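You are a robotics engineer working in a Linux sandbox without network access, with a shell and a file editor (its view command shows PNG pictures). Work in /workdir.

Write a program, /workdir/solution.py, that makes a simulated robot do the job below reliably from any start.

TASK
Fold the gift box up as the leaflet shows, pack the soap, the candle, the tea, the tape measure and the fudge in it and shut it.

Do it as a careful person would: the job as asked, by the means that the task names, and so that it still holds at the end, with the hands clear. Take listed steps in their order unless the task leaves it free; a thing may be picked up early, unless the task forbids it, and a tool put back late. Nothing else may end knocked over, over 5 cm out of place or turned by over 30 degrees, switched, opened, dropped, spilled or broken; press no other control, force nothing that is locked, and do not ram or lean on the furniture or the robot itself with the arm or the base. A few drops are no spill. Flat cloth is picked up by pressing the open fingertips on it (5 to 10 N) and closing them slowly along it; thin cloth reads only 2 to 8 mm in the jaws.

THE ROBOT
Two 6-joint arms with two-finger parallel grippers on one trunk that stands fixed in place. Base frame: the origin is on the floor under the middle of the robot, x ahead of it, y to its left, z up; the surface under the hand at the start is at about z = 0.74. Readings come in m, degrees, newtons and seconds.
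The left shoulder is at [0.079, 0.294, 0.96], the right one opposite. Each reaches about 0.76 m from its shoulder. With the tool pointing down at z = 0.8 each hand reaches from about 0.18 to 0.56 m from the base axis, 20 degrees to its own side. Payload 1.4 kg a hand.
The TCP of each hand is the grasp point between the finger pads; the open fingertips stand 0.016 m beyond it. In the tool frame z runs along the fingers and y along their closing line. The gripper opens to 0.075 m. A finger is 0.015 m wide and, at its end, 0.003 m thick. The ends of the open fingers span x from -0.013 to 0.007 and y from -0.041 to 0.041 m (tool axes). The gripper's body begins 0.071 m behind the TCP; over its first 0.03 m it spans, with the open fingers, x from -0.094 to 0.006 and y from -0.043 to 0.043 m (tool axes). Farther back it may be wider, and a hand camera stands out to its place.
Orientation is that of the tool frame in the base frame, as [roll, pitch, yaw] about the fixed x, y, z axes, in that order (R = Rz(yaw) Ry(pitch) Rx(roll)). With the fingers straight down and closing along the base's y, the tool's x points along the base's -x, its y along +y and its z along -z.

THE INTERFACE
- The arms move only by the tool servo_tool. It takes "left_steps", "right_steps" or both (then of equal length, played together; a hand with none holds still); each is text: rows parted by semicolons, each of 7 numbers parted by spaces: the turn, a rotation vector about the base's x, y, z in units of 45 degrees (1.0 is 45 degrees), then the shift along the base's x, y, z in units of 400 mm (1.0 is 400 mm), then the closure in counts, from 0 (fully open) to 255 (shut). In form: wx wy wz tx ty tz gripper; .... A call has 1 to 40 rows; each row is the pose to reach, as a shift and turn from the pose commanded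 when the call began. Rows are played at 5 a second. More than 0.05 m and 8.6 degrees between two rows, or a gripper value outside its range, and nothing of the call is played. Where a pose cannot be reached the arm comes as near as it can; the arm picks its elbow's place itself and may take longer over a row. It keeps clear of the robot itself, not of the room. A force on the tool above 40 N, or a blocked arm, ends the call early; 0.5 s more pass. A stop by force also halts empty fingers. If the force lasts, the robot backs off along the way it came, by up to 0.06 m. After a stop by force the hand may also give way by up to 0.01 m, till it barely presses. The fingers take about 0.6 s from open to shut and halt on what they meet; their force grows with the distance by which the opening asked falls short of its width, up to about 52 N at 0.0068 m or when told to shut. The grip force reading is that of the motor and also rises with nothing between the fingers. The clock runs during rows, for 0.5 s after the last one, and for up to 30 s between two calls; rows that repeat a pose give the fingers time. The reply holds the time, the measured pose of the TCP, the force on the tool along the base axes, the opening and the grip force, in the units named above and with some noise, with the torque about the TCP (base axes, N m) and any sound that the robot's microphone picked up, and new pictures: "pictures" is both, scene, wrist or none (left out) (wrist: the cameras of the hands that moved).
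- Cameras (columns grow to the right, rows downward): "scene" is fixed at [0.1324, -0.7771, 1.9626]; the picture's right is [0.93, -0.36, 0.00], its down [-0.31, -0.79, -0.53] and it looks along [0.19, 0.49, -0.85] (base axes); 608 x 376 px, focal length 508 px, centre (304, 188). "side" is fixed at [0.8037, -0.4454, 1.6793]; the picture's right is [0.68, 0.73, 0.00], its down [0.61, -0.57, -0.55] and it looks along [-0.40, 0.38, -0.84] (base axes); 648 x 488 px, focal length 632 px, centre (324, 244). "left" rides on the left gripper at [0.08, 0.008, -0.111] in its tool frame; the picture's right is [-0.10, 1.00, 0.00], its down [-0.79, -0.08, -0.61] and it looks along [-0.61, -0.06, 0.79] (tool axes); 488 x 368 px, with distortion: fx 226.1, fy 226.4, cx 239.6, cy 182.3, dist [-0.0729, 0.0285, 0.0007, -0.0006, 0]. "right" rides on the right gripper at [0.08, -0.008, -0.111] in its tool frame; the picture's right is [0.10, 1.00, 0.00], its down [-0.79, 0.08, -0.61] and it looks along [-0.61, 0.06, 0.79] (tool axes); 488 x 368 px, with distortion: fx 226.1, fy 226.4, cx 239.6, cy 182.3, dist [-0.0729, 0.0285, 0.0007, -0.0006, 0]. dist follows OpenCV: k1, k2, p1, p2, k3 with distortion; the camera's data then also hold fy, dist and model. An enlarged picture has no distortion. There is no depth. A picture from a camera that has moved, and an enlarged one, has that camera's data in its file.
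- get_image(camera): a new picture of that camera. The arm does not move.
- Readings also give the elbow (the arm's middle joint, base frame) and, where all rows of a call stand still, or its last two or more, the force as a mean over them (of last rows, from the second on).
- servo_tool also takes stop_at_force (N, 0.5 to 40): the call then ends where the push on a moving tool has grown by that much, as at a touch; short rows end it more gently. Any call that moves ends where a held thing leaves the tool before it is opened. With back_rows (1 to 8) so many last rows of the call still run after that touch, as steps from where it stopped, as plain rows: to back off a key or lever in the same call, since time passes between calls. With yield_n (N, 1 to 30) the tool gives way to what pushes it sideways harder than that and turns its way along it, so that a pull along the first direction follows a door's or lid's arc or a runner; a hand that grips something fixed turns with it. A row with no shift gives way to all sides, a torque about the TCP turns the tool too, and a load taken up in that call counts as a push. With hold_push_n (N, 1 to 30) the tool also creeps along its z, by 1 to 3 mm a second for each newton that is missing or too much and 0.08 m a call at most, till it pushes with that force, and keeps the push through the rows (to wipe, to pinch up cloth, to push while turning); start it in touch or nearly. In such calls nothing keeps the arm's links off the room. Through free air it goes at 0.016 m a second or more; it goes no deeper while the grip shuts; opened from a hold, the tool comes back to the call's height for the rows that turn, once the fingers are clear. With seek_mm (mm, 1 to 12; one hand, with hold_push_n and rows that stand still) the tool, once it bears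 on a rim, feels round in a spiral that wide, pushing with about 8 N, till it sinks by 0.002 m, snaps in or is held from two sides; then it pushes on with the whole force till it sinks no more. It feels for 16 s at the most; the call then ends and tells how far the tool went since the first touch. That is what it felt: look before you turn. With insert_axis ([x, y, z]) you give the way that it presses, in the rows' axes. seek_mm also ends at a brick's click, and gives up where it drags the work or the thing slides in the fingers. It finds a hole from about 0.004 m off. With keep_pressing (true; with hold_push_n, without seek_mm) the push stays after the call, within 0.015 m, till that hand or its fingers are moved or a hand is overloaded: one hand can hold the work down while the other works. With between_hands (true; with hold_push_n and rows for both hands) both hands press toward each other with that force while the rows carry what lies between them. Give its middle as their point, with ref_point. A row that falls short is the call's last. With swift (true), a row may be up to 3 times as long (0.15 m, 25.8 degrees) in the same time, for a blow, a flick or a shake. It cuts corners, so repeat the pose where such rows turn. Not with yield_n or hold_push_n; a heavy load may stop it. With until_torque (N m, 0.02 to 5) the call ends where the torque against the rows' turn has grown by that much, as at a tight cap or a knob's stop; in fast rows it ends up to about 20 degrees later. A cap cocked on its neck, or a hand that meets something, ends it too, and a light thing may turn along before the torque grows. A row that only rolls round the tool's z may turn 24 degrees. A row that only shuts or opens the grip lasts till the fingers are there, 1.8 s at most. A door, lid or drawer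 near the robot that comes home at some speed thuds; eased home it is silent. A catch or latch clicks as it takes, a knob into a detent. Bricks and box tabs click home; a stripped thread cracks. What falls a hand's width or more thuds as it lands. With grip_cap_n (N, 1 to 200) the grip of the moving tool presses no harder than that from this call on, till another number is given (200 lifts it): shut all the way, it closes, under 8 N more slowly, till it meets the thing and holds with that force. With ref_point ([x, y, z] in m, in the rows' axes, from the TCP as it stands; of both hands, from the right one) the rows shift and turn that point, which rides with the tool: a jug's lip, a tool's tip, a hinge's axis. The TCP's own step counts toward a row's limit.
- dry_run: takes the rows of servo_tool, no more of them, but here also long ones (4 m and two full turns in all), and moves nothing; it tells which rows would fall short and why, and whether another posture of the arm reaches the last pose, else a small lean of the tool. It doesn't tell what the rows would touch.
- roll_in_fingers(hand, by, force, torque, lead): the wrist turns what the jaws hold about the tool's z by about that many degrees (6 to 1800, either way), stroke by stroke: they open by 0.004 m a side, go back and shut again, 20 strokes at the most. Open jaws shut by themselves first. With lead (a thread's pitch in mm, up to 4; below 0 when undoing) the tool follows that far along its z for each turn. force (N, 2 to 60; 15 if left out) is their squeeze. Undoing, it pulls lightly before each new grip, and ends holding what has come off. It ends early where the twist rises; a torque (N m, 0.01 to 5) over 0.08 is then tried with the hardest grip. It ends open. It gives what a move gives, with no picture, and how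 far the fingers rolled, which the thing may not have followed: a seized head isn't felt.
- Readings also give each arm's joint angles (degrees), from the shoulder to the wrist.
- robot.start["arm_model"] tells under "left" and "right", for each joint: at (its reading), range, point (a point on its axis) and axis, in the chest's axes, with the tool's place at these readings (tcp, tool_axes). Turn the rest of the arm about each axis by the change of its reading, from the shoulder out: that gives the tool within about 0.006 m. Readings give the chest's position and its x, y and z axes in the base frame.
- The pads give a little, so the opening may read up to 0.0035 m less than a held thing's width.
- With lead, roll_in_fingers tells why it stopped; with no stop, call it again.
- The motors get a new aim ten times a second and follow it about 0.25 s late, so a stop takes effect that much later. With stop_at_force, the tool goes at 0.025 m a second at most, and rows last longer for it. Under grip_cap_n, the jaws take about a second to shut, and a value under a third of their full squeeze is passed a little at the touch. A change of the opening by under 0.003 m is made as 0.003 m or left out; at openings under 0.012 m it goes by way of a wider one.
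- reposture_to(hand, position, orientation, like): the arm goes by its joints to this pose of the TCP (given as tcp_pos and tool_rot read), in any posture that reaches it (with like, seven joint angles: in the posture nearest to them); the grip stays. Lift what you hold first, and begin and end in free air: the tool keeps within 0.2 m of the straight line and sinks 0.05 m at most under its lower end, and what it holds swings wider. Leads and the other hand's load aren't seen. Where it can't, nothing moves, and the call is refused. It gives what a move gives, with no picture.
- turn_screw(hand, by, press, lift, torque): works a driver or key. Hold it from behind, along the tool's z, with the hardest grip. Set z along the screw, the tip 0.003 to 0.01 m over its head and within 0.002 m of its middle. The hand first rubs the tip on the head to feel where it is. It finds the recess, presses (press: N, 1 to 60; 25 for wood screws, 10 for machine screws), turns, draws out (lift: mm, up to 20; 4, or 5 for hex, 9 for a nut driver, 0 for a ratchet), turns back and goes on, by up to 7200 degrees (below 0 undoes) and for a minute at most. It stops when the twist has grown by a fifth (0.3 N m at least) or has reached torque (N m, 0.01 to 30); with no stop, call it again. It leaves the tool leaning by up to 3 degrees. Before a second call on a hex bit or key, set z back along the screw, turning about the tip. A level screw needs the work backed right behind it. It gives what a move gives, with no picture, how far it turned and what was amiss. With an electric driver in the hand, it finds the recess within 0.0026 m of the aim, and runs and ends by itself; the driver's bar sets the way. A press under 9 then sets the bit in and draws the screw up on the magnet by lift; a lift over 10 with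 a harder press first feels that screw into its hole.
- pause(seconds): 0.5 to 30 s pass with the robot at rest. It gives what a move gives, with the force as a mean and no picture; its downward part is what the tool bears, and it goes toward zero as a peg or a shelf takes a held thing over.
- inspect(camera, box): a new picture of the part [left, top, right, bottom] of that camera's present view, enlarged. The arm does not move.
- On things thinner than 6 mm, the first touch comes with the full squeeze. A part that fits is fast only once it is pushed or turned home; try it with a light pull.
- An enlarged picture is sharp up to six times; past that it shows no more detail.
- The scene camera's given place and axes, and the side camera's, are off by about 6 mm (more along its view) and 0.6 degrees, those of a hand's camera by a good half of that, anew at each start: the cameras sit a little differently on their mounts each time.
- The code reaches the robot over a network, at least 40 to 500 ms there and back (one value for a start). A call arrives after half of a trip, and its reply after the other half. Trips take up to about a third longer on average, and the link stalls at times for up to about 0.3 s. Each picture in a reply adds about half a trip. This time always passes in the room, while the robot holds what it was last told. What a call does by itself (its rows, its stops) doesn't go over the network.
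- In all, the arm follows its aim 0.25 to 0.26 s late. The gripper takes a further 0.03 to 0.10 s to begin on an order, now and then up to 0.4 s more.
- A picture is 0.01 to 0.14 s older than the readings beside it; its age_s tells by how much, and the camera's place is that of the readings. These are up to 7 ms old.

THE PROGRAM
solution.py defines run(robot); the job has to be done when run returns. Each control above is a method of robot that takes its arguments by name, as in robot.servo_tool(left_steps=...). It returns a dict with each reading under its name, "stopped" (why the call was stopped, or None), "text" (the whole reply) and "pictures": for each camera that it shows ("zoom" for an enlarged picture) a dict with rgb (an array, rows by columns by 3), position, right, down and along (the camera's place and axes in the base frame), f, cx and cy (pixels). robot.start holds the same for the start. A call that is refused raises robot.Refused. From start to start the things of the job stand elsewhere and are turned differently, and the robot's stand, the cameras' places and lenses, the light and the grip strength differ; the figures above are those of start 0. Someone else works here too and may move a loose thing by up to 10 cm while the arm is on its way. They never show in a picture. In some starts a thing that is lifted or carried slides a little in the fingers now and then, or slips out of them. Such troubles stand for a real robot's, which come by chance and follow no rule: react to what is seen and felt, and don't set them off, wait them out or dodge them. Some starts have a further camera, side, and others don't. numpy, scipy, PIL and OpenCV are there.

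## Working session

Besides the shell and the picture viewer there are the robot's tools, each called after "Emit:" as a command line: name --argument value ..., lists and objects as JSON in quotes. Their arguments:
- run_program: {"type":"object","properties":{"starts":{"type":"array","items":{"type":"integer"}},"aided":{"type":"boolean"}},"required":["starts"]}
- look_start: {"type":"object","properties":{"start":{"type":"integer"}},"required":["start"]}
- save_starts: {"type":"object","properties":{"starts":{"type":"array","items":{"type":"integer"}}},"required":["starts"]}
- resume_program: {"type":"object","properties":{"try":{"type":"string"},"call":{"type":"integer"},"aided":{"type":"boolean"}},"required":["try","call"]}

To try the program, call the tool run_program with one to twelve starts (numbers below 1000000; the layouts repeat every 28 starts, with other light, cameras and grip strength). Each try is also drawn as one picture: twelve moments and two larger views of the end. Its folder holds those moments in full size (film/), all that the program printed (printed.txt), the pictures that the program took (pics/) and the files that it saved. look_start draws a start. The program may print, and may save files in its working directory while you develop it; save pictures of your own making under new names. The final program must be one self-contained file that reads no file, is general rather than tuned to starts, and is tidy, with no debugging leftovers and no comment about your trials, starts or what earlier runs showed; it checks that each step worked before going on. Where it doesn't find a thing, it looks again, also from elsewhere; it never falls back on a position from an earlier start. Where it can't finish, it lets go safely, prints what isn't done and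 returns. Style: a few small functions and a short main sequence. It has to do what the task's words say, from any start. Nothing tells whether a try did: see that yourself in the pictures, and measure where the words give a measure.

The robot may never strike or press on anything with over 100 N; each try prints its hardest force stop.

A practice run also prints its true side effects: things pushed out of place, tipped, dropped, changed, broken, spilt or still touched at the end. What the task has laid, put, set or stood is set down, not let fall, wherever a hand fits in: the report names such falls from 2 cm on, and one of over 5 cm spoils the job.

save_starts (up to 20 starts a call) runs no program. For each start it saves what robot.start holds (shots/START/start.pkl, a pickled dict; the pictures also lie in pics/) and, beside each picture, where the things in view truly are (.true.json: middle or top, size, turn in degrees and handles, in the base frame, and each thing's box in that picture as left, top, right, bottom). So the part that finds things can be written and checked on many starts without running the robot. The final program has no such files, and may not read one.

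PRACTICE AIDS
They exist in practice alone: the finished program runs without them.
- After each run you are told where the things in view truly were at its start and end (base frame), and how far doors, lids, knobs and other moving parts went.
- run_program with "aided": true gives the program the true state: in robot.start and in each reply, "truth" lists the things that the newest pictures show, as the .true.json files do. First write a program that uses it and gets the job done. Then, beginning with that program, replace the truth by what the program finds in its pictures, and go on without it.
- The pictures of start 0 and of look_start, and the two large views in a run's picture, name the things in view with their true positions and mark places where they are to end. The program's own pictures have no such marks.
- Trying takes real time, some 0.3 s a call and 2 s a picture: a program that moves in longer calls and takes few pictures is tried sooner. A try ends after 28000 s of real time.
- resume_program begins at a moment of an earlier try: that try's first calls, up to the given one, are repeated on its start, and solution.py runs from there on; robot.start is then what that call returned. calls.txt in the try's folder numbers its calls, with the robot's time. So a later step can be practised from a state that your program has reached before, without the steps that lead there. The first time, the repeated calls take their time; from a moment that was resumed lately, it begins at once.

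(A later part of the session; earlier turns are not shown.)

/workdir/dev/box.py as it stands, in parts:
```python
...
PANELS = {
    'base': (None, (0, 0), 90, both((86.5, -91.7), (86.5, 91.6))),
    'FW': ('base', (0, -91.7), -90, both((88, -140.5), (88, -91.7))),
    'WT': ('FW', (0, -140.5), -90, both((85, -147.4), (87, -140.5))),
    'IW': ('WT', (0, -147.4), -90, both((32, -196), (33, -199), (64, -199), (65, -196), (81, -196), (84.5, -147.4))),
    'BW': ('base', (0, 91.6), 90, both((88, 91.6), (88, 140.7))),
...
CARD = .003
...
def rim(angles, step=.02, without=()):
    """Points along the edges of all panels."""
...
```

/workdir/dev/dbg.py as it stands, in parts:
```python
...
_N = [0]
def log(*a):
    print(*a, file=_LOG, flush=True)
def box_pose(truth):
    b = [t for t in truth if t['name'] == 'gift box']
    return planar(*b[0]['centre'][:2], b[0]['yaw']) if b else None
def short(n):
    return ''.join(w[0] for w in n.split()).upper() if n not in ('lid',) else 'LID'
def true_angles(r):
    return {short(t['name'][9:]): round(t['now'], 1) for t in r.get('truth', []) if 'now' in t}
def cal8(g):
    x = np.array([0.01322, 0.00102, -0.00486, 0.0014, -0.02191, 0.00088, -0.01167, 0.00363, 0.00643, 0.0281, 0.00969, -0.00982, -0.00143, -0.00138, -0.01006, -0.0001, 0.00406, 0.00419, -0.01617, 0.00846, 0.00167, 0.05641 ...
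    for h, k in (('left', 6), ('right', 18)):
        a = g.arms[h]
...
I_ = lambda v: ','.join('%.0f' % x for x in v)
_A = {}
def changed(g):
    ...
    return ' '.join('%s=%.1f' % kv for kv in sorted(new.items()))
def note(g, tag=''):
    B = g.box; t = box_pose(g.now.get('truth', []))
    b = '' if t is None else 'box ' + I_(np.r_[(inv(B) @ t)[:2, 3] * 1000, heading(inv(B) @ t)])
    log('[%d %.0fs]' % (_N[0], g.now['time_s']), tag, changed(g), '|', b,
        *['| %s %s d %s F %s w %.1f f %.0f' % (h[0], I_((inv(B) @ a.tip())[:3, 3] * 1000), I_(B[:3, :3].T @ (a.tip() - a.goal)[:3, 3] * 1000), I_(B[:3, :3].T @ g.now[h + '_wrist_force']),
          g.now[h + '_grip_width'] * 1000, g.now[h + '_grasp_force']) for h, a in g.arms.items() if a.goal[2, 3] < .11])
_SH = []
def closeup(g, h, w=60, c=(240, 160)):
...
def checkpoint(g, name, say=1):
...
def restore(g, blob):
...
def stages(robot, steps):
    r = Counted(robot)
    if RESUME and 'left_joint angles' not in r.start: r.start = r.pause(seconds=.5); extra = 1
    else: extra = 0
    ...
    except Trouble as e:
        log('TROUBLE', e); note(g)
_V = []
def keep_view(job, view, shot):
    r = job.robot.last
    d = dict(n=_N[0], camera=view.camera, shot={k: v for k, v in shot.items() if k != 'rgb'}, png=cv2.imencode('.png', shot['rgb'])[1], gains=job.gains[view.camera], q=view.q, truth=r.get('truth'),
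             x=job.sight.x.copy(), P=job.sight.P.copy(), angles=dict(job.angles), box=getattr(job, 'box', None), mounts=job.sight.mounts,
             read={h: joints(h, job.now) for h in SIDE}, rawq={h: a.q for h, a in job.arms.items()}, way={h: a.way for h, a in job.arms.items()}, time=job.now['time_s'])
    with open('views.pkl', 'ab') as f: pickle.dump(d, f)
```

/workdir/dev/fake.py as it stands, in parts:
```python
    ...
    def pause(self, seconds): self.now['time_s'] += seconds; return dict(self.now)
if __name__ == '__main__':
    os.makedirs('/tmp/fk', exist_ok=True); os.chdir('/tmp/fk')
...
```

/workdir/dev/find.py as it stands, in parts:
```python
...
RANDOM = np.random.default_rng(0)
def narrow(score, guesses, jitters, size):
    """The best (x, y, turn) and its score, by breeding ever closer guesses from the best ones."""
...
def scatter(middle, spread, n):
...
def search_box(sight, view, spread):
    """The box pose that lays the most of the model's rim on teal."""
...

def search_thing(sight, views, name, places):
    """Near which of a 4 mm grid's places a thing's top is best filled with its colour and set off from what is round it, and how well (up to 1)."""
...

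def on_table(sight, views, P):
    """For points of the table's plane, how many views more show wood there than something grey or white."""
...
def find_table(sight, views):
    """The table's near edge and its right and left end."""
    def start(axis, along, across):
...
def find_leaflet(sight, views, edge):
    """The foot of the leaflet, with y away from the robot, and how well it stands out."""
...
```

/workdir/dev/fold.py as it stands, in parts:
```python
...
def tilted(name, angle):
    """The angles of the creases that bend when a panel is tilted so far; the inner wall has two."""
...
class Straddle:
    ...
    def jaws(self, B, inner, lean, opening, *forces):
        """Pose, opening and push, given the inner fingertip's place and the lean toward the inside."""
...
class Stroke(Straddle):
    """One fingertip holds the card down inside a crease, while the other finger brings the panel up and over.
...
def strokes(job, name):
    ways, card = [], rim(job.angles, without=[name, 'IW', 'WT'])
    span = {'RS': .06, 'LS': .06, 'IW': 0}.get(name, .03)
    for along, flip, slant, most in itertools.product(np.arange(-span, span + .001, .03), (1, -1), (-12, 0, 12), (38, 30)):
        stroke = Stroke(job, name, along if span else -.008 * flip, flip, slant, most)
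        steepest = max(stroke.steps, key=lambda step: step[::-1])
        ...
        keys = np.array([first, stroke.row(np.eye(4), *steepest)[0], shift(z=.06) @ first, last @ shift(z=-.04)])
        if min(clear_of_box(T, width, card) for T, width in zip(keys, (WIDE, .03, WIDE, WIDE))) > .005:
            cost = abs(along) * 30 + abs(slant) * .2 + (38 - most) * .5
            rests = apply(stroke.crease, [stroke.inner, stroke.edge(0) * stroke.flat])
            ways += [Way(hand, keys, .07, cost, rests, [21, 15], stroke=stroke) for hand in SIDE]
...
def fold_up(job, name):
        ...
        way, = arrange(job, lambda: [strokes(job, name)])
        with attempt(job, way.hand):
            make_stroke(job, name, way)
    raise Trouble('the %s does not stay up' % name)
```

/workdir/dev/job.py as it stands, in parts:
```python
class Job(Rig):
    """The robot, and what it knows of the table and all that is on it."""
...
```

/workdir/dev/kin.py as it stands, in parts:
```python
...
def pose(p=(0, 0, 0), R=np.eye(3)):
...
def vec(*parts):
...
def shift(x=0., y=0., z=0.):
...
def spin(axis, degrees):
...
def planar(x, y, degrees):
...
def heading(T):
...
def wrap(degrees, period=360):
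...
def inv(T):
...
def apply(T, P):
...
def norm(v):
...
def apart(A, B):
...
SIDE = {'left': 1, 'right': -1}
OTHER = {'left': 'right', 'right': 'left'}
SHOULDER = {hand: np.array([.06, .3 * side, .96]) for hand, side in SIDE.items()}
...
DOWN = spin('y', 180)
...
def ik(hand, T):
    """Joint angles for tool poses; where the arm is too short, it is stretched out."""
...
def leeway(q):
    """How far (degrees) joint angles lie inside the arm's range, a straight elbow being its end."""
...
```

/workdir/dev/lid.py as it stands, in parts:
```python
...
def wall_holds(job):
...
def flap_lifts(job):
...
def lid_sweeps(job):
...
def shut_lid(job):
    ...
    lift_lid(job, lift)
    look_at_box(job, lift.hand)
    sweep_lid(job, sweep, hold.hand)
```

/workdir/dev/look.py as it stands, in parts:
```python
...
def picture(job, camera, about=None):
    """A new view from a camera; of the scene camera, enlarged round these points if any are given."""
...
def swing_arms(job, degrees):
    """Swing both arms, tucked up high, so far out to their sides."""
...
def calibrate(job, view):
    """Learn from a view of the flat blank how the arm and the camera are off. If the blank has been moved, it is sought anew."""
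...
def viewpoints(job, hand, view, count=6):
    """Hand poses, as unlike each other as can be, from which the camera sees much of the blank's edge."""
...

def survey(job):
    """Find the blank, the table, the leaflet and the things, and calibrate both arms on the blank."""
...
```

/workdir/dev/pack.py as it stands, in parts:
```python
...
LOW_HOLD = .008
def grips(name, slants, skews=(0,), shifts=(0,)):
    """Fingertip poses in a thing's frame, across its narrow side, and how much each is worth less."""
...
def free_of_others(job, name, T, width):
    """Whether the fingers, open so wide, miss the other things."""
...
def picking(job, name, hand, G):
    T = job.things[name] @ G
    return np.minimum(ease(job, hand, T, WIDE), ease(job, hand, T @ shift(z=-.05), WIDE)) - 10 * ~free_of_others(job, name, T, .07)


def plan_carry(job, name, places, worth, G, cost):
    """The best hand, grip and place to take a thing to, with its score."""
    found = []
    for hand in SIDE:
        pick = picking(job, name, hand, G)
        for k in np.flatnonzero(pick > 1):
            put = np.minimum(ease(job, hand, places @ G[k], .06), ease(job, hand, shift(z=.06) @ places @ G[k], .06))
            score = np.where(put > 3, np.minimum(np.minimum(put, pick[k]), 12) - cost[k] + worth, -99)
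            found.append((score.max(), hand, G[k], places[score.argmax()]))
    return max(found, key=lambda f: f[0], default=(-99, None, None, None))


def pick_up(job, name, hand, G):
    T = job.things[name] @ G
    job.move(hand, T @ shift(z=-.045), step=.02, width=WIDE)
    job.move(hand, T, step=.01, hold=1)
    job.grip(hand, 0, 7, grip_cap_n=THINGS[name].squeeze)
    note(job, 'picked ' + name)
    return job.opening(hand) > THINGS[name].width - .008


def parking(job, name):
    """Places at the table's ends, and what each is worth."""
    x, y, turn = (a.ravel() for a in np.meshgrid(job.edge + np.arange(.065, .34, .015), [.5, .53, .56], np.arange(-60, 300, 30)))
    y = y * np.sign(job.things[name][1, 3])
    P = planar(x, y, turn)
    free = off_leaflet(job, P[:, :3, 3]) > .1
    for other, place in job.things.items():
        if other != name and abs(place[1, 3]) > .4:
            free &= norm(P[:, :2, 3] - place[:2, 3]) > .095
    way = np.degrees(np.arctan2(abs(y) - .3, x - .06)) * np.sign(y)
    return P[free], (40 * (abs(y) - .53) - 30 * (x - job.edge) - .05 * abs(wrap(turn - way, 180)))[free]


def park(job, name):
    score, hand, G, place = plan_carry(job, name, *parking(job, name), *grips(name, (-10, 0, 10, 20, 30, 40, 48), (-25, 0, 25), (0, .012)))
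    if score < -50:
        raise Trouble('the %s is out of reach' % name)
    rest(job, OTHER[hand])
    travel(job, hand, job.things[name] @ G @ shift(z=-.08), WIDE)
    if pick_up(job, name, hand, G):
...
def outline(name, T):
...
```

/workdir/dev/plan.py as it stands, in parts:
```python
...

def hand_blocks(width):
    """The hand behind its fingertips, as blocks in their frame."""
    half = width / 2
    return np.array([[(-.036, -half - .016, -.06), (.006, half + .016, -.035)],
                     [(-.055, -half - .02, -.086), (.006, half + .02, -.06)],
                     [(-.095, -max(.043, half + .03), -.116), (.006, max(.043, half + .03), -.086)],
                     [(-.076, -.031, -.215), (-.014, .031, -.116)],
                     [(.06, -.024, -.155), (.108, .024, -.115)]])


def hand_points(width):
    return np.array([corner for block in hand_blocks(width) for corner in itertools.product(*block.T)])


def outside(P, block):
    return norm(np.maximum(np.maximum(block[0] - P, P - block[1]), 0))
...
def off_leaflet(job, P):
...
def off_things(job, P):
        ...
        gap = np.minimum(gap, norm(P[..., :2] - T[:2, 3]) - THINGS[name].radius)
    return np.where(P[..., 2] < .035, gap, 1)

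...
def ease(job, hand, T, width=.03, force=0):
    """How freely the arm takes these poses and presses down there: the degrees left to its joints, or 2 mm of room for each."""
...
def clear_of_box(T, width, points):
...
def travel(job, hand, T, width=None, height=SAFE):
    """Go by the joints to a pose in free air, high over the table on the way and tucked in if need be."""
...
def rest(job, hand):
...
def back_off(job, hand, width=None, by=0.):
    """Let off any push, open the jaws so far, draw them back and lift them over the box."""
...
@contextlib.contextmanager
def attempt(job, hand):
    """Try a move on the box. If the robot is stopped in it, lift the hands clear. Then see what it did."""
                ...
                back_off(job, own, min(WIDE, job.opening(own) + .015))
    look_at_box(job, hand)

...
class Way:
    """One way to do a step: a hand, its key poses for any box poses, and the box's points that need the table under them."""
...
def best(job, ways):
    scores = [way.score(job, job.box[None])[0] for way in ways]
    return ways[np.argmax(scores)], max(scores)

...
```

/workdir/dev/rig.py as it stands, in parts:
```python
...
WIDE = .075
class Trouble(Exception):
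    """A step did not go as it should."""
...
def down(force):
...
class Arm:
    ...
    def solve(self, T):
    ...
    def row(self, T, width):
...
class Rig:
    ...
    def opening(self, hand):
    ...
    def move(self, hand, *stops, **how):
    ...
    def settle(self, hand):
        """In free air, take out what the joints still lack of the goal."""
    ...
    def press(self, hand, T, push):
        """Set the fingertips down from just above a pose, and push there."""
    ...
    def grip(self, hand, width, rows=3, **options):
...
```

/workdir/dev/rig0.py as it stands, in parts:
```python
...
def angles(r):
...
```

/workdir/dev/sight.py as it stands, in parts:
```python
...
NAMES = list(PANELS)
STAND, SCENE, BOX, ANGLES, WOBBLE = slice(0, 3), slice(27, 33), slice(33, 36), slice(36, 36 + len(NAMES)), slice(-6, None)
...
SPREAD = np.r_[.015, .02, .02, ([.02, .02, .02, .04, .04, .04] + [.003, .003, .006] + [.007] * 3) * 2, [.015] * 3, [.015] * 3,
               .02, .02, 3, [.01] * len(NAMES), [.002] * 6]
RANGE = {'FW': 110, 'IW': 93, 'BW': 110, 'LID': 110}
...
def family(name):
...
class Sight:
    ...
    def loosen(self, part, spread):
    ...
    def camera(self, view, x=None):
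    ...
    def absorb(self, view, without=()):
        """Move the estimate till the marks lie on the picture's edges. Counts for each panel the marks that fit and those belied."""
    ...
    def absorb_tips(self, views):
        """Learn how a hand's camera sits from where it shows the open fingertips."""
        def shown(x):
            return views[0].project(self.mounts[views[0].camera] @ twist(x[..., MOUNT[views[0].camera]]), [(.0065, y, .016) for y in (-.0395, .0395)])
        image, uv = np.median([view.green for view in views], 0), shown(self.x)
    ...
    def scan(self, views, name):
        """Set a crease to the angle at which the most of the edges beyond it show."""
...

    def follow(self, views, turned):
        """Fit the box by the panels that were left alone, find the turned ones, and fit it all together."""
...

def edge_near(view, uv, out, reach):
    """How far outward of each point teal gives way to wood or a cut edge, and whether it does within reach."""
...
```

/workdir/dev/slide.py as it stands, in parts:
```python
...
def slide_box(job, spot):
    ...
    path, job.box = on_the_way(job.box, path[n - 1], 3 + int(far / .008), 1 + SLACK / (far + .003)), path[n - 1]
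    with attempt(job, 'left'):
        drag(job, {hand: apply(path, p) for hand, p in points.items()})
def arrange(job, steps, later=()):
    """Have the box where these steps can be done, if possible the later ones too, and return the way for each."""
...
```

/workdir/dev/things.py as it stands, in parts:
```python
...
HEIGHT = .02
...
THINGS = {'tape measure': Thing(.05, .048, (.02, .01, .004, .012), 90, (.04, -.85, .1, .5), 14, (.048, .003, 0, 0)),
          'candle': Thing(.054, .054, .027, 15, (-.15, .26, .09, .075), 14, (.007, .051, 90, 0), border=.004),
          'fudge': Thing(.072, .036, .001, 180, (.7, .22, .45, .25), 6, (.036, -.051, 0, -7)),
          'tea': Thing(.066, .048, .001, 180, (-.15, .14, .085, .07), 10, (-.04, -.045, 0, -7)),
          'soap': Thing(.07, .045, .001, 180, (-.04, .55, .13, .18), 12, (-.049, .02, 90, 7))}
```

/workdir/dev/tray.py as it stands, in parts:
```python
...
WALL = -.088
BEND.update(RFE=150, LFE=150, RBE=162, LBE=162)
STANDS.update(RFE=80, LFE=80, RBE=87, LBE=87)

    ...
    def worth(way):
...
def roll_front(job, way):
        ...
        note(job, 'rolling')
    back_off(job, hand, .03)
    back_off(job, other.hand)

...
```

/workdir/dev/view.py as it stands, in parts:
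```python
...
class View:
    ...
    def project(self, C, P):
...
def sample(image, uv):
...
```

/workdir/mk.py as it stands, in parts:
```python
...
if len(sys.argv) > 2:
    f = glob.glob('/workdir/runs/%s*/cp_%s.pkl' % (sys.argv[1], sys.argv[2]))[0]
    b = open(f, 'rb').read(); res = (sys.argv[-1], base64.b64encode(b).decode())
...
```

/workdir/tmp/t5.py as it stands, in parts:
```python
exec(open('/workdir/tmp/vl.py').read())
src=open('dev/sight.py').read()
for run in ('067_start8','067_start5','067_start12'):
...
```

```bash
cd /workdir; python3 - <<'E'
import re
def sub(f,a,b,n=1):
    s=open('dev/'+f).read(); assert a in s,(f,a); open('dev/'+f,'w').write(s.replace(a,b) if n==0 else s.replace(a,b,n))
def cut(f,a,b,new):
    s=open('dev/'+f).read(); i=s.index(a); j=s.index(b,i) if b else len(s); open('dev/'+f,'w').write(s[:i]+new+s[j:])
open('tmp/ed.py','w').write('''def sub(f,a,b,n=1):
    s=open('/workdir/dev/'+f).read(); assert a in s,(f,a); open('/workdir/dev/'+f,'w').write(s.replace(a,b) if n==0 else s.replace(a,b,n))
def cut(f,a,b,new):
    s=open('/workdir/dev/'+f).read(); i=s.index(a); j=s.index(b,i) if b else len(s); open('/workdir/dev/'+f,'w').write(s[:i]+new+s[j:])
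''')
sub('sight.py','(.0065, y','(.005, y')
cut('sight.py','    def follow(','def edge_near','''    def expect(self, box, angles, slid):
        """Start from this guess at the box. What is known of the robot stays as it is."""
        self.x[BOX] = *box[:2, 3], heading(box)
        self.x[ANGLES] = [(angles['WT'] + angles['IW']) / 2 if name == 'IW' else angles[name] for name in NAMES]
        self.P = np.diag(SPREAD ** 2) * 1e-4
        self.loosen(BOX, (slid, slid, 250 * slid))
        self.loosen(ANGLES, [0 if name in ('base', 'WT') else 2 if name in RANGE else 4 for name in NAMES])

    def follow(self, views, turned):
        """Fit the box by the panels that were left alone, find the turned ones, and fit it all together. True if the views bear it out."""
        P = self.P.copy()
        for view in views:
            self.absorb(view, [part for name in turned for part in family(name)])
        P[BOX, BOX] = np.diag([.003, .003, 1]) ** 2
        for _ in range(3):
            for name in turned:
                self.scan(views, name)
            self.P = P.copy()
            fits, belied = self.counts = sum(self.absorb(view) for view in views)
            turned = [name for name, good, bad in zip(NAMES, fits, belied) if bad > 4 + good / 3 and name not in ('base', 'WT')]
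            if not turned:
                break
        return belied.sum() < .2 * fits.sum()


''')
cut('find.py','def search_thing','def on_table','''def search_thing(sight, views, name, frame, xs, ys, allowed=None):
    """Where on a frame's floor, near a 4 mm grid, a thing's top is best filled with its colour and set off from the rest, and how well (up to 1)."""
    thing, grid = THINGS[name], vec(*np.meshgrid(xs, ys), HEIGHT)
    masks = [cv2.GaussianBlur(cv2.morphologyEx(view.like(*thing.colour), cv2.MORPH_CLOSE, np.ones((3, 3))), (0, 0), .8) for view in views]
    cameras = [inv(frame) @ sight.camera(view) for view in views]
    rings = np.vstack([thing.outline(grown - thing.border, z) for grown, z in ((-.002, HEIGHT), (-.006, HEIGHT), (.002, HEIGHT), (.007, HEIGHT), (.002, 0), (.007, 0))])

    def shades(P):
        return np.array([sample(mask, view.project(C, P)) for view, C, mask in zip(views, cameras, masks)])

    def scores(T):
        inside, above, below = np.split(shades(apply(T, rings)), 3, -1)
        return (inside - np.minimum(above, below)).mean(-1)
    seen = shades(grid).sum(0)
    blobs = cv2.blur(seen, (9, 9)) - 1.3 * cv2.blur(seen, (23, 23)) - (99 * ~allowed(apply(frame, grid * (1, 1, 0))) if allowed else 0)
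    seeds = grid.reshape(-1, 3)[RANDOM.choice(np.argsort(-blobs.ravel())[:100], 600)] * (1, 1, 0)
    place, _ = narrow(lambda T: scores(T).clip(0).sum(0), scatter(seeds, (.005, .005, 180), 600), (.004, .0015, .0005), thing.radius)
    return frame @ planar(*place[:2], wrap(place[2], thing.alike)), scores(planar(*place)).max()


''')
cut('plan.py','def hand_blocks','def outside','''def hand_blocks(width):
    """The hand behind its fingertips, as blocks in their frame: slices of the wedge-shaped fingers, the body, the motor and the camera."""
    d, half = np.linspace(.021, .086, 6), max(.043, width / 2 + .033)
    wedge = np.stack([vec(-.003 - .9 * d, -width / 2 - .002 - .36 * d, -d), vec(.006, width / 2 + .002 + .36 * d, .013 - d)], 1)
    return np.r_[wedge, [[(-.095, -half, -.116), (.006, half, -.086)], [(-.076, -.031, -.215), (-.014, .031, -.116)], [(.06, -.024, -.155), (.108, .024, -.115)]]]


def hand_points(width):
    return np.array([corner for block in hand_blocks(width)[[1, 3, 6, 7, 8]] for corner in itertools.product(*block.T)])


''')
sub('plan.py','def attempt(job, hand):','def attempt(job, hand, turned=(), slid=.008):')
sub('plan.py','    look_at_box(job, hand)','    look_at_box(job, hand, turned, slid)')
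sub('slide.py',"with attempt(job, 'left'):","with attempt(job, 'left', slid=.02):")
sub('fold.py','with attempt(job, way.hand):','with attempt(job, way.hand, [name]):')
sub('tray.py','''with attempt(job, way.hand):
            turn_ear''','''with attempt(job, way.hand, [name]):
            turn_ear''')
sub('tray.py','''with attempt(job, way.hand):
            roll_front''','''with attempt(job, way.hand, ['FW', 'IW']):
            roll_front''')
sub('tray.py','''with attempt(job, way.hand):
                seat_front''','''with attempt(job, way.hand, ['IW']):
                seat_front''')
sub('tray.py','''    back_off(job, hand, .03)
''','''    job.angles.update(tilted('IW', 170), FW=88, RS=88, LS=88, RFE=90, LFE=90)
    back_off(job, hand, .03)
''')
sub('tray.py','BEND.update(RFE=150, LFE=150, RBE=162, LBE=162)','BEND.update(RFE=161, LFE=161, RBE=164, LBE=164)')
sub('tray.py','STANDS.update(RFE=80, LFE=80, RBE=87, LBE=87)','STANDS.update(RFE=84, LFE=84, RBE=86, LBE=86)')
cut('look.py','def survey',None,'''def look_round(job):
    """Views of the whole table: from both hands, high up, and from the scene camera with the arms out of its way."""
    views = []
    for degrees in (5, -32, 45):
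        swing_arms(job, degrees)
        views += [picture(job, hand) for hand in SIDE]
    swing_arms(job, 75)
    job.scene = picture(job, 'scene')
    return [job.scene] + views


def search_table(job, views, name):
    T, fit = search_thing(job.sight, views, name, np.eye(4), job.edge + np.arange(-.02, .65, .004), np.arange(*job.ends, .004), lambda P: off_leaflet(job, P) > .02)
    log('  found', name, I_(T[:2, 3] * 1000), '%.0f fit %.2f' % (heading(T), fit))
    if fit < .4:
        raise Trouble('the %s is nowhere to be seen' % name)
    return T


def survey(job):
    """Find the blank, the table, the leaflet and the things, and calibrate both arms on the blank."""
    sight, views = job.sight, look_round(job)
    sight.x[BOX] = .45, 0, 0
    for view in views[:5]:
        sight.x[BOX], fit = search_box(sight, view, (.3, .45, 180))
        if fit > .85:
            break
    else:
        raise Trouble('the flat box is nowhere to be seen')
    for view in views[:5]:
        calibrate(job, view)
    for hand in SIDE:
        job.edge, job.ends = find_table(sight, views[1:])
        job.leaflet, _ = find_leaflet(sight, views[1:5], job.edge)
        own = [view for view in views if view.camera == hand]
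        for T in viewpoints(job, hand, own[0]):
            travel(job, hand, T)
            own.append(picture(job, hand))
            calibrate(job, own[-1])
        sight.absorb_tips(own)
        rest(job, hand)
    calibrate(job, picture(job, 'scene', apply(job.box, rim(job.angles))))
    sight.x[WOBBLE] = 0
    job.things = {name: search_table(job, views, name) for name in THINGS}
    job.square = 180 if abs(heading(job.box)) > 90 else 0
    job.front = 'left' if job.square else 'right'


def look_at_box(job, hand, turned=(), slid=.008):
    """See where the box is and how it is folded, after a move that was to turn these panels and may have slid it so far."""
    sight = job.sight
    views = [picture(job, 'scene', apply(job.box, rim(job.angles))), picture(job, hand)]
    sight.expect(job.box, job.angles, slid)
    if slid > .01:
        sight.x[BOX] = search_box(sight, views[0], (2 * slid, 2 * slid, 15))[0]
    job.seen = sight.follow(views, turned)
    sight.x[WOBBLE] = 0
    job.box = planar(*sight.x[BOX])
    job.angles.update(zip(NAMES, sight.x[ANGLES]), WT=sight.x[ANGLES][NAMES.index('IW')])


def look_for(job, name, hand):
    """See where a thing is now. True if the hand saw it from where it is, False if it had to be sought from all round."""
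    view, near = picture(job, hand), np.arange(-.14, .14, .004)
    found = {other: search_thing(job.sight, [view], other, T, near, near) for other, T in job.things.items()}
    job.things.update({other: T for other, (T, fit) in found.items() if fit > (.55 if other == name else .8)})
    log('  sees', *['%s %.2f' % (other, fit) for other, (T, fit) in found.items() if fit > .3])
    if found[name][1] <= .55:
        for own in SIDE:
            rest(job, own)
        job.things[name] = search_table(job, look_round(job), name)
    return found[name][1] > .55
''')
cut('pack.py','def plan_carry',None,'''def plan_carry(job, name, places, worth, G, cost):
    """The best score, hand, grip and place to take a thing to."""
    found = []
    for hand in SIDE:
        pick = picking(job, name, hand, G)
        for k in np.flatnonzero(pick > 1):
            put = np.minimum(ease(job, hand, places @ G[k], .06), ease(job, hand, shift(z=.06) @ places @ G[k], .06))
            score = np.where(put > 3, np.minimum(np.minimum(put, pick[k]), 12) - cost[k] + worth, -99)
            found.append((score.max(), hand, G[k], places[score.argmax()]))
    return max(found, key=lambda f: f[0], default=(-99, None, None, None))


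def reach_for(job, name, hand, G):
    """Bring the open hand over a thing and look. True if it lies about where the grip was planned for."""
    before = job.things[name]
    rest(job, OTHER[hand])
    travel(job, hand, before @ G @ shift(z=-.08), WIDE)
    return look_for(job, name, hand) and (apart(before, job.things[name]) < (.012, .17)).all()


def grip_as_seen(job, name, hand, G):
    """How the thing really sits in the jaws."""
    view, near = picture(job, hand), np.arange(-.04, .04, .004)
    tip = job.arms[hand].place(view.q)
    T, fit = search_thing(job.sight, [view], name, tip @ inv(G), near, near)
    log('  held %s %.2f' % (name, fit), I_((G @ inv(tip) @ T)[:2, 3] * 1000), '%.0f' % heading(G @ inv(tip) @ T))
    return shift((inv(T) @ tip)[0, 3] - G[0, 3], (inv(T) @ tip)[1, 3] - G[1, 3]) @ G if fit > .5 else G


def carry(job, name, hand, G, place, height):
    """Take a thing to a place, with the fingertips so high on the way. True if it was set down there."""
    thing, arm, done = THINGS[name], job.arms[hand], False
    if not reach_for(job, name, hand, G):
        return False
    T = job.things[name] @ G
    with contextlib.suppress(Slipped):
        job.move(hand, T @ shift(z=-.045), T, step=.012, hold=1)
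        job.grip(hand, 0, 7, grip_cap_n=thing.squeeze)
        note(job, 'picked ' + name)
        if abs(job.opening(hand) - thing.width) < .01:
            job.move(hand, shift(z=height) @ T, step=.015)
            travel(job, hand, shift(z=height) @ place @ G, height=height)
            T = place @ grip_as_seen(job, name, hand, G)
            job.move(hand, shift(z=.026) @ T, step=.012)
            job.settle(hand); note(job, 'above')
            job.move(hand, T, step=.006, hold=1); note(job, 'down')
            job.things[name], done = planar(*place[:2, 3], heading(place)), True
    job.grip(hand, max(job.opening(hand), thing.width - .002) + .008, 4, grip_cap_n=200)
    out = arm.goal @ shift(z=-.025)
    job.move(hand, out, shift(z=max(0, .09 - out[2, 3])) @ out, step=.012)
    look_for(job, name, hand)
    return done


def draw_nearer(job, name):
    """Pull a thing that no grip reaches toward the robot, with the shut fingertips on its top."""
    thing, centre = THINGS[name], job.things[name][:3, 3]
    hand = min(SIDE, key=lambda hand: norm(SHOULDER[hand] - centre))
    p = min(apply(job.things[name], thing.outline(-.013, HEIGHT)), key=lambda p: norm(p - SHOULDER[hand]))
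    way = np.degrees(np.arctan2(*(p - SHOULDER[hand])[1::-1]))
    pulls = apply(spin('z', way + np.arange(-60, 61, 15)), (-.08, 0, 0))
    others = np.vstack([apply(job.box, rim(job.angles))] + [apply(T, THINGS[other].outline()) for other, T in job.things.items() if other != name])
    gaps = norm((centre + pulls)[:, None] - others).min(-1) - thing.radius
    pull = pulls[np.argmax(gaps.clip(max=.01) - .5 * norm(p + pulls - SHOULDER[hand]))]
    lean, roll = (a.ravel() for a in np.meshgrid(np.arange(30, 71, 4), np.arange(-100, 101, 20)))
    T = pose(p) @ spin('z', way) @ spin('y', -lean) @ spin('z', roll) @ DOWN
    score = np.min([ease(job, hand, pose(d) @ T, 0) for d in (np.zeros(3), pull, (0, 0, .04))], 0)
    T = T[np.argmax(score.clip(max=6) - .05 * lean)]
    log('draw', name, 'score %.1f' % score.max(), I_(pull * 1000))
    if score.max() < 0:
        raise Trouble('the %s is out of reach' % name)
    if reach_for(job, name, hand, inv(job.things[name]) @ shift(z=.02) @ T):
        job.move(hand, shift(z=.03) @ T, shift(z=.01) @ T, step=.012, width=0, hold=1)
        job.settle(hand)
        job.press(hand, T, down(5)); note(job, 'on top')
        job.move(hand, pose(pull) @ T, step=.006, push=down(5) + np.r_[30 * pull, 0, 0, 0]); note(job, 'drawn')
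        job.things[name] = pose(pull) @ job.things[name]
        back_off(job, hand, WIDE, .04)
        look_for(job, name, hand)


def parking(job, name):
    """Places at the table's ends, and what each is worth."""
    x, y, turn = (a.ravel() for a in np.meshgrid(job.edge + np.arange(.06, .34, .015), [.44, .47, .5, .53, .56], np.arange(-60, 300, 30)))
    y = y * np.sign(job.things[name][1, 3])
    P = planar(x, y, turn)
    free = (off_leaflet(job, P[:, :3, 3]) > .1) & (y > job.ends[0] + .06) & (y < job.ends[1] - .06)
    free &= norm(P[:, None, :3, 3] - apply(job.box, rim(job.angles))).min(-1) > .06
    for other, place in job.things.items():
        if other != name:
            free &= norm(P[:, :2, 3] - place[:2, 3]) > .092
    way = np.degrees(np.arctan2(abs(y) - .3, x - .06)) * np.sign(y)
    return P[free], (60 * (abs(y) - .53) - 30 * (x - job.edge) - .05 * abs(wrap(turn - way, 180)))[free]


def clear_table(job):
    """Put the things at the table's ends, where they are in easy reach and out of the blank's way."""
    left = [name for name in THINGS if abs(job.things[name][1, 3]) < .485
            or max(picking(job, name, hand, grips(name, (0, 8, 16))[0]).max() for hand in SIDE) < 8]
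    for _ in range(16):
        if not left:
            return look_at_box(job, job.front)
        left.sort(key=lambda name: -abs(job.things[name][1, 3]))
        for name in left:
            score, hand, G, place = plan_carry(job, name, *parking(job, name), *grips(name, (-10, 0, 10, 20, 30, 40, 48), (-25, 0, 25), (0, .012)))
            if score > -50:
                log('park', name, hand, '%.1f' % score, I_(place[:2, 3] * 1000))
                if carry(job, name, hand, G, place, .045):
                    left.remove(name)
                break
        else:
            draw_nearer(job, left[0])
    raise Trouble('the things cannot be cleared away')


def packed(job, name):
    """Whether a thing lies in the box, clear of where the lid's wings and flap go."""
    P = apply(inv(job.box) @ job.things[name], THINGS[name].outline())
    return (abs(P[:, 0]) < .078).all() and (abs(P[:, 1] - .005) < .084).all()


def placings(job, name):
    """The ways to put a thing in its slot, held so that it can also be picked up."""
    x, y, turn, lean = THINGS[name].slot
    slot = shift(x, y, CARD) @ spin('z', turn) @ shift(z=.001 * (lean != 0) + LOW_HOLD) @ spin('x', lean) @ shift(z=-LOW_HOLD)
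    ways = []
    for hand, slant in itertools.product(SIDE, (-8, 0, 8, 16, 24)):
        G, cost = grips(name, [slant])
        pick = picking(job, name, hand, G)
        for flip in (0, 180) * int(pick.max() > 3):
            T = slot @ spin('z', flip) @ G[0]
            ways.append(Way(hand, np.array([T, shift(z=.07) @ T]), .06, cost[0] + max(0, 10 - pick.max()), grip=G[pick.argmax()]))
    return ways


def pack(job, name):
    for _ in range(5):
        way, = arrange(job, lambda: [placings(job, name)], [placings(job, other) for other in THINGS if not packed(job, other)])
        carry(job, name, way.hand, way.grip, way.poses(job.box)[0] @ inv(way.grip), .072)
        look_at_box(job, way.hand)
        T = inv(job.box) @ job.things[name]; log('placed', name, I_(T[:2, 3] * 1000), '%.0f' % heading(T), 'slot', THINGS[name].slot, packed(job, name))
        if (abs(T[:2, 3]) < .08).all():
            return
    raise Trouble('the %s is not in the box' % name)


def pack_all(job):
    for name in THINGS:
        pack(job, name)
''')
E
grep -n "job.things" dev/*.py | grep -v "pack.py\|look.py\|aid.py"
```

```text
dev/plan.py:41:    for name, T in job.things.items():
```

```bash
cd /workdir; python3 - <<'E'
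exec(open('tmp/ed.py').read())
sub('plan.py','P[..., 2] < .035, gap','P[..., 2] < .026, gap')
cut('dbg.py','def box_pose','def short','''def box_pose(truth):
    b = {t['name']: t for t in truth}
    if 'gift box' not in b: return None
    c, yaw = np.array(b['gift box']['centre']), b['gift box']['yaw']
    if 'gift box lid' in b and 'centre' in b['gift box lid']:
        d = np.array(b['gift box lid']['centre']) - c
        y2 = np.degrees(np.arctan2(d[1], d[0])) - 90
        if norm(d[:2]) > .2 and abs(wrap(y2 - yaw)) < .8: yaw = y2
    return planar(*c[:2], yaw)
''')
cut('dbg.py','def note','_SH = []','''def note(g, tag=''):
    B = g.box
    log('[%d %.0fs]' % (_N[0], g.now['time_s']), tag, changed(g),
        *['| %s %s d %s F %s w %.1f f %.0f' % (h[0], I_((inv(B) @ a.tip())[:3, 3] * 1000), I_(B[:3, :3].T @ (a.tip() - a.goal)[:3, 3] * 1000), I_(B[:3, :3].T @ g.now[h + '_wrist_force']),
          g.now[h + '_grip_width'] * 1000, g.now[h + '_grasp_force']) for h, a in g.arms.items() if a.goal[2, 3] < .06])
''')
sub('dbg.py',"    r = job.robot.last\n","    r = job.robot.last; _V.append(r.get('truth', []))\n")
sub('dbg.py',"time=job.now['time_s'])","time=job.now['time_s'], tag=_TAG[0], things=dict(job.things), D=getattr(job, 'D', None))")
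s=open('dev/dbg.py').read()
s+='''_TAG = [None]
FALLBACK = True
_look_at_box, _look_for, _survey = look_at_box, look_for, survey
def survey(job):
    _survey(job)
    t = box_pose(_V[-1])
    if t is not None: job.D = job.box @ inv(t)
    log('time', job.now['time_s'], 'edge %.3f' % job.edge, I_(np.array(job.ends) * 1000), 'box', I_(job.box[:2, 3] * 1000), '%.0f' % heading(job.box))
def look_at_box(job, hand, turned=(), slid=.008):
    _TAG[0] = (hand, list(turned), slid); before = job.box; t0 = time.process_time()
    _look_at_box(job, hand, turned, slid); _TAG[0] = None
    truth = _V[-2] + _V[-1]; t = box_pose(truth); M = inv(before) @ job.box
    s = '[%d %.0fs %.1f] look moved %s fits %d/%d%s' % (_N[0], job.now['time_s'], time.process_time() - t0, I_(np.r_[M[:2, 3] * 1000, heading(M)]), *job.sight.counts.sum(1), '' if job.seen else ' UNSURE')
    A = true_angles({'truth': truth})
    if t is None or not hasattr(job, 'D'):
        s += ' ' + ' '.join('%s=%.0f' % (n, job.angles[n]) for n in NAMES if n in turned or abs(job.angles[n] - _A.get(n, 0)) > 3); _A.update(job.angles)
    else:
        E = inv(job.D @ t) @ job.box; s += ' err %s,%.1f' % (I_(E[:2, 3] * 1000), heading(E))
        if norm(E[:2, 3]) > .007 or abs(heading(E)) > 2.5:
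            s += ' BOXWRONG'
            if FALLBACK: job.box = job.D @ t
        if 'IW' in A and 'WT' in A: A['IW'] = A['WT'] = (A['IW'] + A['WT']) / 2
        for n, a in A.items():
            e = job.angles[n] - a; bad = abs(e) > (3 if n in ('IW', 'WT') else 6)
            if n != 'WT' and (n in turned or abs(e) > 3 or abs(a - _A.get(n, 0)) > 2): s += ' %s=%.1f(%+.1f)%s' % (n, a, e, '!' * bad); _A[n] = a
            if bad and FALLBACK: job.angles[n] = a
    log(s); checkpoint(job, str(_N[0]), 0)
def look_for(job, name, hand):
    _TAG[0] = name; before = job.things[name]
    seen = _look_for(job, name, hand); _TAG[0] = None
    t = [t for t in _V[-1] if t['name'] == name]; M = inv(before) @ job.things[name]
    s = '[%d %.0fs] %s moved %s' % (_N[0], job.now['time_s'], name, I_(np.r_[M[:2, 3] * 1000, heading(M)]))
    if t and hasattr(job, 'D'):
        E = inv(job.D @ planar(*t[0]['centre'][:2], t[0]['yaw'])) @ job.things[name]; s += ' err %s z %.0f' % (I_(np.r_[E[:2, 3] * 1000, wrap(heading(E), THINGS[name].alike)]), t[0]['centre'][2] * 1000)
    log(s)
    return seen
F = lambda n: (n, lambda j: fold_up(j, n))
ALL = [('survey', survey), ('clear', clear_table), F('LS'), F('RS'), ('ears', fold_ears), ('front', lock_front), F('LF'), F('LLW'), F('RLW'), ('pack', pack_all), ('shut', shut_lid)]
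'''
open('dev/dbg.py','w').write(s)
sub('dbg.py',"        log('TROUBLE', e); note(g)","        log('TROUBLE', e); note(g)\n    except Exception:\n        import traceback; log(traceback.format_exc())")
sub('lid.py','look_at_box(job, lift.hand)',"look_at_box(job, lift.hand, ['BW', 'LID'])")
E
cat > tmp/e.py <<'E'


def run(robot):
    stages(robot, ALL[:2])
E
cat > tmp/sim.py <<'E'
"""Ideal-world planner test: python3 tmp/sim.py RUN [FROM] ; uses cp_survey of that run"""
exec(open('/workdir/tmp/vl.py').read())
import os; os.makedirs('/tmp/fk',exist_ok=True)
class R:
    def __init__(s): s.start=pickle.load(open('/workdir/shots/2/start.pkl','rb')); s.now=dict(s.start); s.t=0; s.calls=0; s.w=.06
    def servo_tool(s,**k):
        s.calls+=1; r=dict(s.now,text='',stopped=None)
        for h in SIDE:
            if h+'_steps' in k:
                T0=G.arms[h].sent; rows=np.array([x.split() for x in k[h+'_steps'].split(';')],float)
                for i,x in enumerate(rows):
                    T=pose(T0[:3,3]+.4*x[3:6],Rotation.from_rotvec(x[:3]*np.pi/4).as_matrix()@T0[:3,:3]); q=ik(h,T)
                    if leeway(q)<-1: print('  !! leeway',h,round(leeway(q),1),np.degrees(q).round()); break
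                q=np.degrees(G.arms[h].solve(G.arms[h].goal)); sd=SIDE[h]
                r[h+'_joint angles']=[-sd*q[0],q[1],0,q[2]+90,q[3]+90,sd*q[4]+90,sd*q[5]]
                r[h+'_grip_width']=max(s.w if k.get('grip_cap_n',99)<19 else .003,.075*(1-rows[-1,6]/255))
        r['time_s']+=.2*len(rows)+.8; s.now=r; return r
def sim(run,frm='survey',upto=10,quiet=False):
    global G, look_at_box, look_for, grip_as_seen, note, reach_for
    r=R(); G=g=Job(r); restore(g,base64.b64encode(open(glob.glob('/workdir/runs/%s*/cp_%s.pkl'%(run,frm))[0],'rb').read()))
    for h,a in g.arms.items():
        q=np.degrees(a.q); sd=SIDE[h]; r.now[h+'_joint angles']=[-sd*q[0],q[1],0,q[2]+90,q[3]+90,sd*q[4]+90,sd*q[5]]
    if not g.things:
        V=load(run); g.things={n:search_table(g,[mkview(d) for d in V[:7]],n) for n in THINGS}
    def look_at_box(job,hand,turned=(),slid=0):
        r.w=.06
        if job.angles['FW']>80: job.angles.update(WT=90,IW=90,FW=90)
    def look_for(job,name,hand): r.w=THINGS[name].width; return True
    grip_as_seen=lambda job,name,hand,G:G
    note=lambda *a:0
    names=[n for n,_ in ALL]
    for n,f in ALL[names.index(frm)+1:upto]:
        t0=time.time()
        try: f(g)
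        except Trouble as e: print('TROUBLE',n,e); return g
        print('== %s %.0fs calls %d cpu %.1f'%(n,r.now['time_s'],r.calls,time.time()-t0))
    if upto>=10:
        try: arrange(g, lambda: [wall_holds(g), flap_lifts(g), lid_sweeps(g)])
        except Trouble as e: print('TROUBLE lid',e)
    return g
if __name__=='__main__': sim(*sys.argv[1:3])
E
python3 tmp/sim.py 067_start8 2>&1 | cut -c1-150 | tail -70
```

```text
  found tape measure 329,-384 42 fit 0.93
  found candle 402,265 -1 fit 0.74
  found fudge 368,-505 56 fit 0.92
  found tea 531,237 -87 fit 0.88
  found soap 308,245 -4 fit 0.87
park tape measure right 7.3 452,-560
park candle left 11.4 302,560
park soap left 8.5 407,560
park tea left 5.6 332,470
== clear 98s calls 45 cpu 11.4
spot [0.348 0.021] -172 score 12.0 (here 0.6)
drag 11/11 by -40,-45 -40,271
== LS 262s calls 106 cpu 9.3
spot [0.408 0.021] -172 score 12.0 (here -99.0)
drag 11/11 by -40,0 -45,339
== RS 427s calls 167 cpu 9.9
spot [0.411 0.061] 172 score 12.0 (here -99.0)
drag 11/11 by -40,0 -45,339
spot [0.332 0.037] -156 score 12.0 (here -99.0)
drag 11/11 by -40,45 45,339
== ears 616s calls 216 cpu 5.8
Traceback (most recent call last):
  File "/workdir/tmp/sim.py", line 41, in <module>
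    if __name__=='__main__': sim(*sys.argv[1:3])
                             ~~~^^^^^^^^^^^^^^^^
  File "/workdir/tmp/sim.py", line 34, in sim
    try: f(g)
         ~^^^
  File "solution", line 1474, in lock_front
  File "solution", line 1274, in fold_up
  File "solution", line 1136, in arrange
  File "solution", line 1136, in <genexpr>
  File "solution", line 893, in best
ValueError: attempt to get argmax of an empty sequence
```

```bash
cd /workdir; cat > tmp/t6.py <<'E'
exec(open('/workdir/tmp/vl.py').read())
class J: pass
job=J(); job.angles=dict.fromkeys(PANELS,0.); job.angles.update(LS=84,RS=84,LFE=88,RFE=88,LBE=90,RBE=90)
def table(name,alongs,slants,most):
    card = rim(job.angles,.008, without=[name, 'IW', 'WT'])
    for slant in slants:
        out=[]
        for along in alongs:
            stroke = Stroke(job, name, along, 1, slant, most)
            steepest = max(stroke.steps, key=lambda step: step[::-1])
            first, last = (stroke.row(np.eye(4), *step, WIDE)[0] for step in (stroke.steps[0], steepest))
            keys = np.array([first, stroke.row(np.eye(4), *steepest)[0], shift(z=.06) @ first, last @ shift(z=-.04)])
            out.append(I_([1000*clear_of_box(T, width, card) for T, width in zip(keys, (WIDE, .03, WIDE, WIDE))]).ljust(14))
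        print(name,most,slant,*out,np.round(steepest))
for most in (30,22): table('IW',(-.016,-.008,0,.008),(-24,-12,0,12,24),most)
job.angles.update(FW=90,WT=90,IW=90,LS=90,RS=90,LF=89)
for a in (0,40,75):
    job.angles['LLW']=a; table('LLW',(-.03,0,.03),(-12,0,12),38)
E
python3 tmp/t6.py
```

```text
IW 30 -24 1,0,30,0       1,0,30,0       1,0,31,0       1,0,31,0       [42. 30.]
IW 30 -12 5,0,34,0       5,0,35,0       5,0,36,0       5,0,39,0       [42. 30.]
IW 30 0 9,0,37,0       9,0,38,2       9,0,40,5       9,0,42,7       [42. 30.]
IW 30 12 8,3,40,4       8,3,41,10      8,4,43,11      8,4,40,4       [42. 30.]
IW 30 24 7,5,42,13      7,6,44,5       6,2,42,0       6,1,39,0       [42. 30.]
IW 22 -24 1,3,30,0       1,3,30,0       1,3,31,0       1,3,31,0       [32. 22.]
IW 22 -12 5,4,34,4       5,3,35,4       5,3,36,4       5,4,39,3       [32. 22.]
IW 22 0 9,7,37,4       9,7,38,6       9,7,40,8       9,7,42,11      [32. 22.]
IW 22 12 8,11,40,11     8,12,41,14     8,13,43,13     8,11,40,9      [32. 22.]
IW 22 24 7,12,42,15     7,12,44,9      6,10,42,6      6,8,39,5       [32. 22.]
LLW 38 -12 4,14,64,42     4,14,64,53     4,14,49,46     [46. 30.]
LLW 38 0 9,18,69,58     9,18,69,58     9,18,47,36     [46. 30.]
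LLW 38 12 7,17,67,56     7,17,67,53     8,17,44,25     [46. 30.]
LLW 38 -12 5,11,65,19     5,26,65,39     5,28,49,46     [138.  38.]
LLW 38 0 10,28,70,45    10,32,70,66    10,32,47,36    [138.  38.]
LLW 38 12 8,31,68,70     8,31,68,51     8,20,44,22     [138.  38.]
LLW 38 -12 5,10,65,18     5,27,65,39     5,36,49,46     [145.  38.]
LLW 38 0 10,29,70,45    10,40,70,66    10,36,47,36    [145.  38.]
LLW 38 12 8,32,68,70     8,37,68,50     8,20,44,22     [145.  38.]
```

```bash
cd /workdir; python3 - <<'E'
exec(open('tmp/ed.py').read())
sub('fold.py',"along if span else -.008 * flip","along")
sub('fold.py',"""        if min(clear_of_box(T, width, card) for T, width in zip(keys, (WIDE, .03, WIDE, WIDE))) > .005:
            cost = abs(along) * 30 + abs(slant) * .2 + (38 - most) * .5
""","""        gap = min(clear_of_box(T, width, card) for T, width in zip(keys, (WIDE, .03, WIDE, WIDE)))
        if gap > 0:
            cost = abs(along) * 30 + abs(slant) * .1 + (38 - most) * .5 + 500 * max(0, .006 - gap)
""")
sub('fold.py',"rim(job.angles, without=","rim(job.angles, .01, without=")
sub('plan.py',"""    scores = [way.score(job, job.box[None])[0] for way in ways]
""","""    if not ways:
        raise Trouble('no way to do the next step')
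    scores = [way.score(job, job.box[None])[0] for way in ways]
""")
E
for r in 067_start8 067_start5 067_start12 067_start2; do python3 tmp/sim.py $r 2>&1 | grep -v found | cut -c1-150 | tr '\n' ';' | sed 's/;==/\n==/g'; echo; done
```

```text
park tape measure right 7.3 452,-560;park candle left 11.4 302,560;park soap left 8.5 407,560;park tea left 5.6 332,470
== clear 98s calls 45 cpu 11.3;spot [0.348 0.021] -172 score 12.0 (here 1.8);drag 11/11 by -40,-45 -40,271
== LS 262s calls 106 cpu 10.0;spot [0.408 0.021] -172 score 12.0 (here -99.0);drag 11/11 by -40,0 -45,339
== RS 427s calls 167 cpu 10.8;spot [0.411 0.061] 172 score 12.0 (here -99.0);drag 11/11 by -40,0 -45,339;spot [0.332 0.037] -156 score 12.0 (here -99.0);drag 11/11 by -40,45 45,339
== ears 616s calls 216 cpu 5.7;spot [0.366 0.041] 172 score 12.0 (here -99.0);drag 11/11 by 0,-45 -40,271
== front 747s calls 259 cpu 3.1
== LF 850s calls 296 cpu 1.5
== LLW 946s calls 332 cpu 1.4;spot [0.441 0.041] 172 score 12.0 (here -99.0);drag 11/11 by -40,-45 0,271
== RLW 1071s calls 375 cpu 6.5;placed tape measure 48,3 180 slot (0.048, 0.003, 0, 0) True;placed candle 7,51 150 slot (0.007, 0.051, 90, 0) True;placed fudge 36,-52 180 slot (0.036, -0.051, 0, -7) True;placed tea -40,-46 -0 slot (-0.04, -0.045, 0, -7) True;placed soap -50,20 90 slot (-0.049, 0.02, 90, 7) True
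== pack 1224s calls 433 cpu 0.9;
park fudge right 11.5 360,-560;park tape measure right 8.7 465,-560;park candle left 11.5 360,560;park soap left 7.7 465,560;draw tea score 20.6 -75,27,0;draw tea score 35.4 -76,25,0;park tea left -3.4 390,470
== clear 168s calls 70 cpu 9.8;spot [ 0.472 -0.093] -32 score 12.0 (here -2.6);drag 11/11 by -40,171 45,-172
== LS 348s calls 132 cpu 13.7
== RS 488s calls 186 cpu 3.1;spot [ 0.451 -0.161] -8 score 12.0 (here 4.8);drag 11/11 by -40,171 -45,-172;spot [0.368 0.   ] -16 score 12.0 (here -99.0);drag 11/11 by -40,171 45,-172
== ears 677s calls 236 cpu 5.7;spot [ 0.385 -0.002] 0 score 12.0 (here -99.0);drag 11/11 by -40,171 45,-172
== front 802s calls 279 cpu 2.8
== LF 906s calls 316 cpu 1.5;spot [0.36  0.043] -24 score 10.6 (here -99.0);drag 11/11 by 40,271 0,-45;spot [0.319 0.185] -56 score 12.0 (here 1.5);drag 11/11 by 40,271 40,0;spot [0.581 0.019] 48 score 12.0 (here -99.0);drag 0/11 by -40,-45 -40,271;TROUBLE LLW no hold to slide the box by;
park soap left 5.4 446,560;park tea left -12.0 266,470;  !! leeway left -2.5 [ 24.  78. -74.  -9. -45. -83.];park fudge right 2.6 281,-500;park tape measure right 4.7 386,-500
== clear 105s calls 45 cpu 1.7
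== LS 252s calls 100 cpu 3.1
== RS 404s calls 154 cpu 3.2;spot [ 0.372 -0.059] -172 score 12.0 (here -99.0);drag 11/11 by -40,0 -45,339
== ears 565s calls 198 cpu 3.3
== front 668s calls 235 cpu 0.9
== LF 770s calls 272 cpu 1.5
== LLW 867s calls 308 cpu 1.4;spot [ 0.342 -0.079] -172 score 8.7 (here 4.8);drag 11/11 by 0,-45 0,271
== RLW 999s calls 351 cpu 5.0;placed tape measure 48,3 90 slot (0.048, 0.003, 0, 0) True;placed candle 7,51 0 slot (0.007, 0.051, 90, 0) True;placed fudge 36,-52 180 slot (0.036, -0.051, 0, -7) True;spot [0.426 0.342] 180 score 12.0 (here 4.7);drag 11/11 by -40,0 0,226;placed tea -40,-46 180 slot (-0.04, -0.045, 0, -7) True;placed soap -50,20 90 slot (-0.049, 0.02, 90, 7) True
== pack 1179s calls 416 cpu 2.0;spot [0.341 0.217] -156 score 4.0 (here -99.0);drag 11/11 by 40,0 40,271;
park tea left 11.6 402,560;park soap left 2.7 507,560;park candle left 5.4 432,470;park tape measure right 11.6 402,-560;draw fudge score 32.4 -80,-0,0;park fudge right -0.2 507,-560
== clear 149s calls 63 cpu 5.6;spot [0.452 0.007] 140 score 12.0 (here -99.0);drag 11/11 by 45,-172 -40,171
== LS 321s calls 125 cpu 9.7
== RS 460s calls 179 cpu 3.1;spot [0.412 0.022] 180 score 12.0 (here -99.0);drag 11/11 by 45,-172 -40,45;spot [ 0.403 -0.059] -172 score 12.0 (here -99.0);drag 11/11 by -40,-45 -40,271
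== ears 660s calls 234 cpu 5.4
== front 763s calls 271 cpu 0.9
== LF 863s calls 308 cpu 1.3;spot [ 0.437 -0.063] 156 score 12.0 (here 4.4);drag 11/11 by 40,0 -40,271
== LLW 991s calls 351 cpu 4.1;spot [ 0.623 -0.099] 132 score 12.0 (here -99.0);drag 0/11 by -40,-45 -40,271;TROUBLE RLW no hold to slide the box by;
```

```bash
cd /workdir; python3 - <<'E'
exec(open('tmp/ed.py').read())
sub('pack.py',"    return np.minimum(ease(job, hand, T, WIDE), ease(job, hand, T @ shift(z=-.05), WIDE)) - 10 * ~free_of_others(job, name, T, .07)",
"    return np.min([ease(job, hand, P, WIDE) for P in (T, T @ shift(z=-.08), shift(z=.06) @ T)], 0) - 10 * ~free_of_others(job, name, T, .07)")
E
python3 tmp/sim.py 067_start12 2>&1 | grep -v found | head -8; python3 mk.py
```

```text
park soap left 5.4 446,560
park fudge right 2.2 281,-500
park tape measure right 4.7 386,-500
draw tea score 32.2 -80,-8,0
park tea left 5.0 281,470
== clear 132s calls 53 cpu 2.3
== LS 275s calls 107 cpu 3.2
== RS 426s calls 161 cpu 3.4
```

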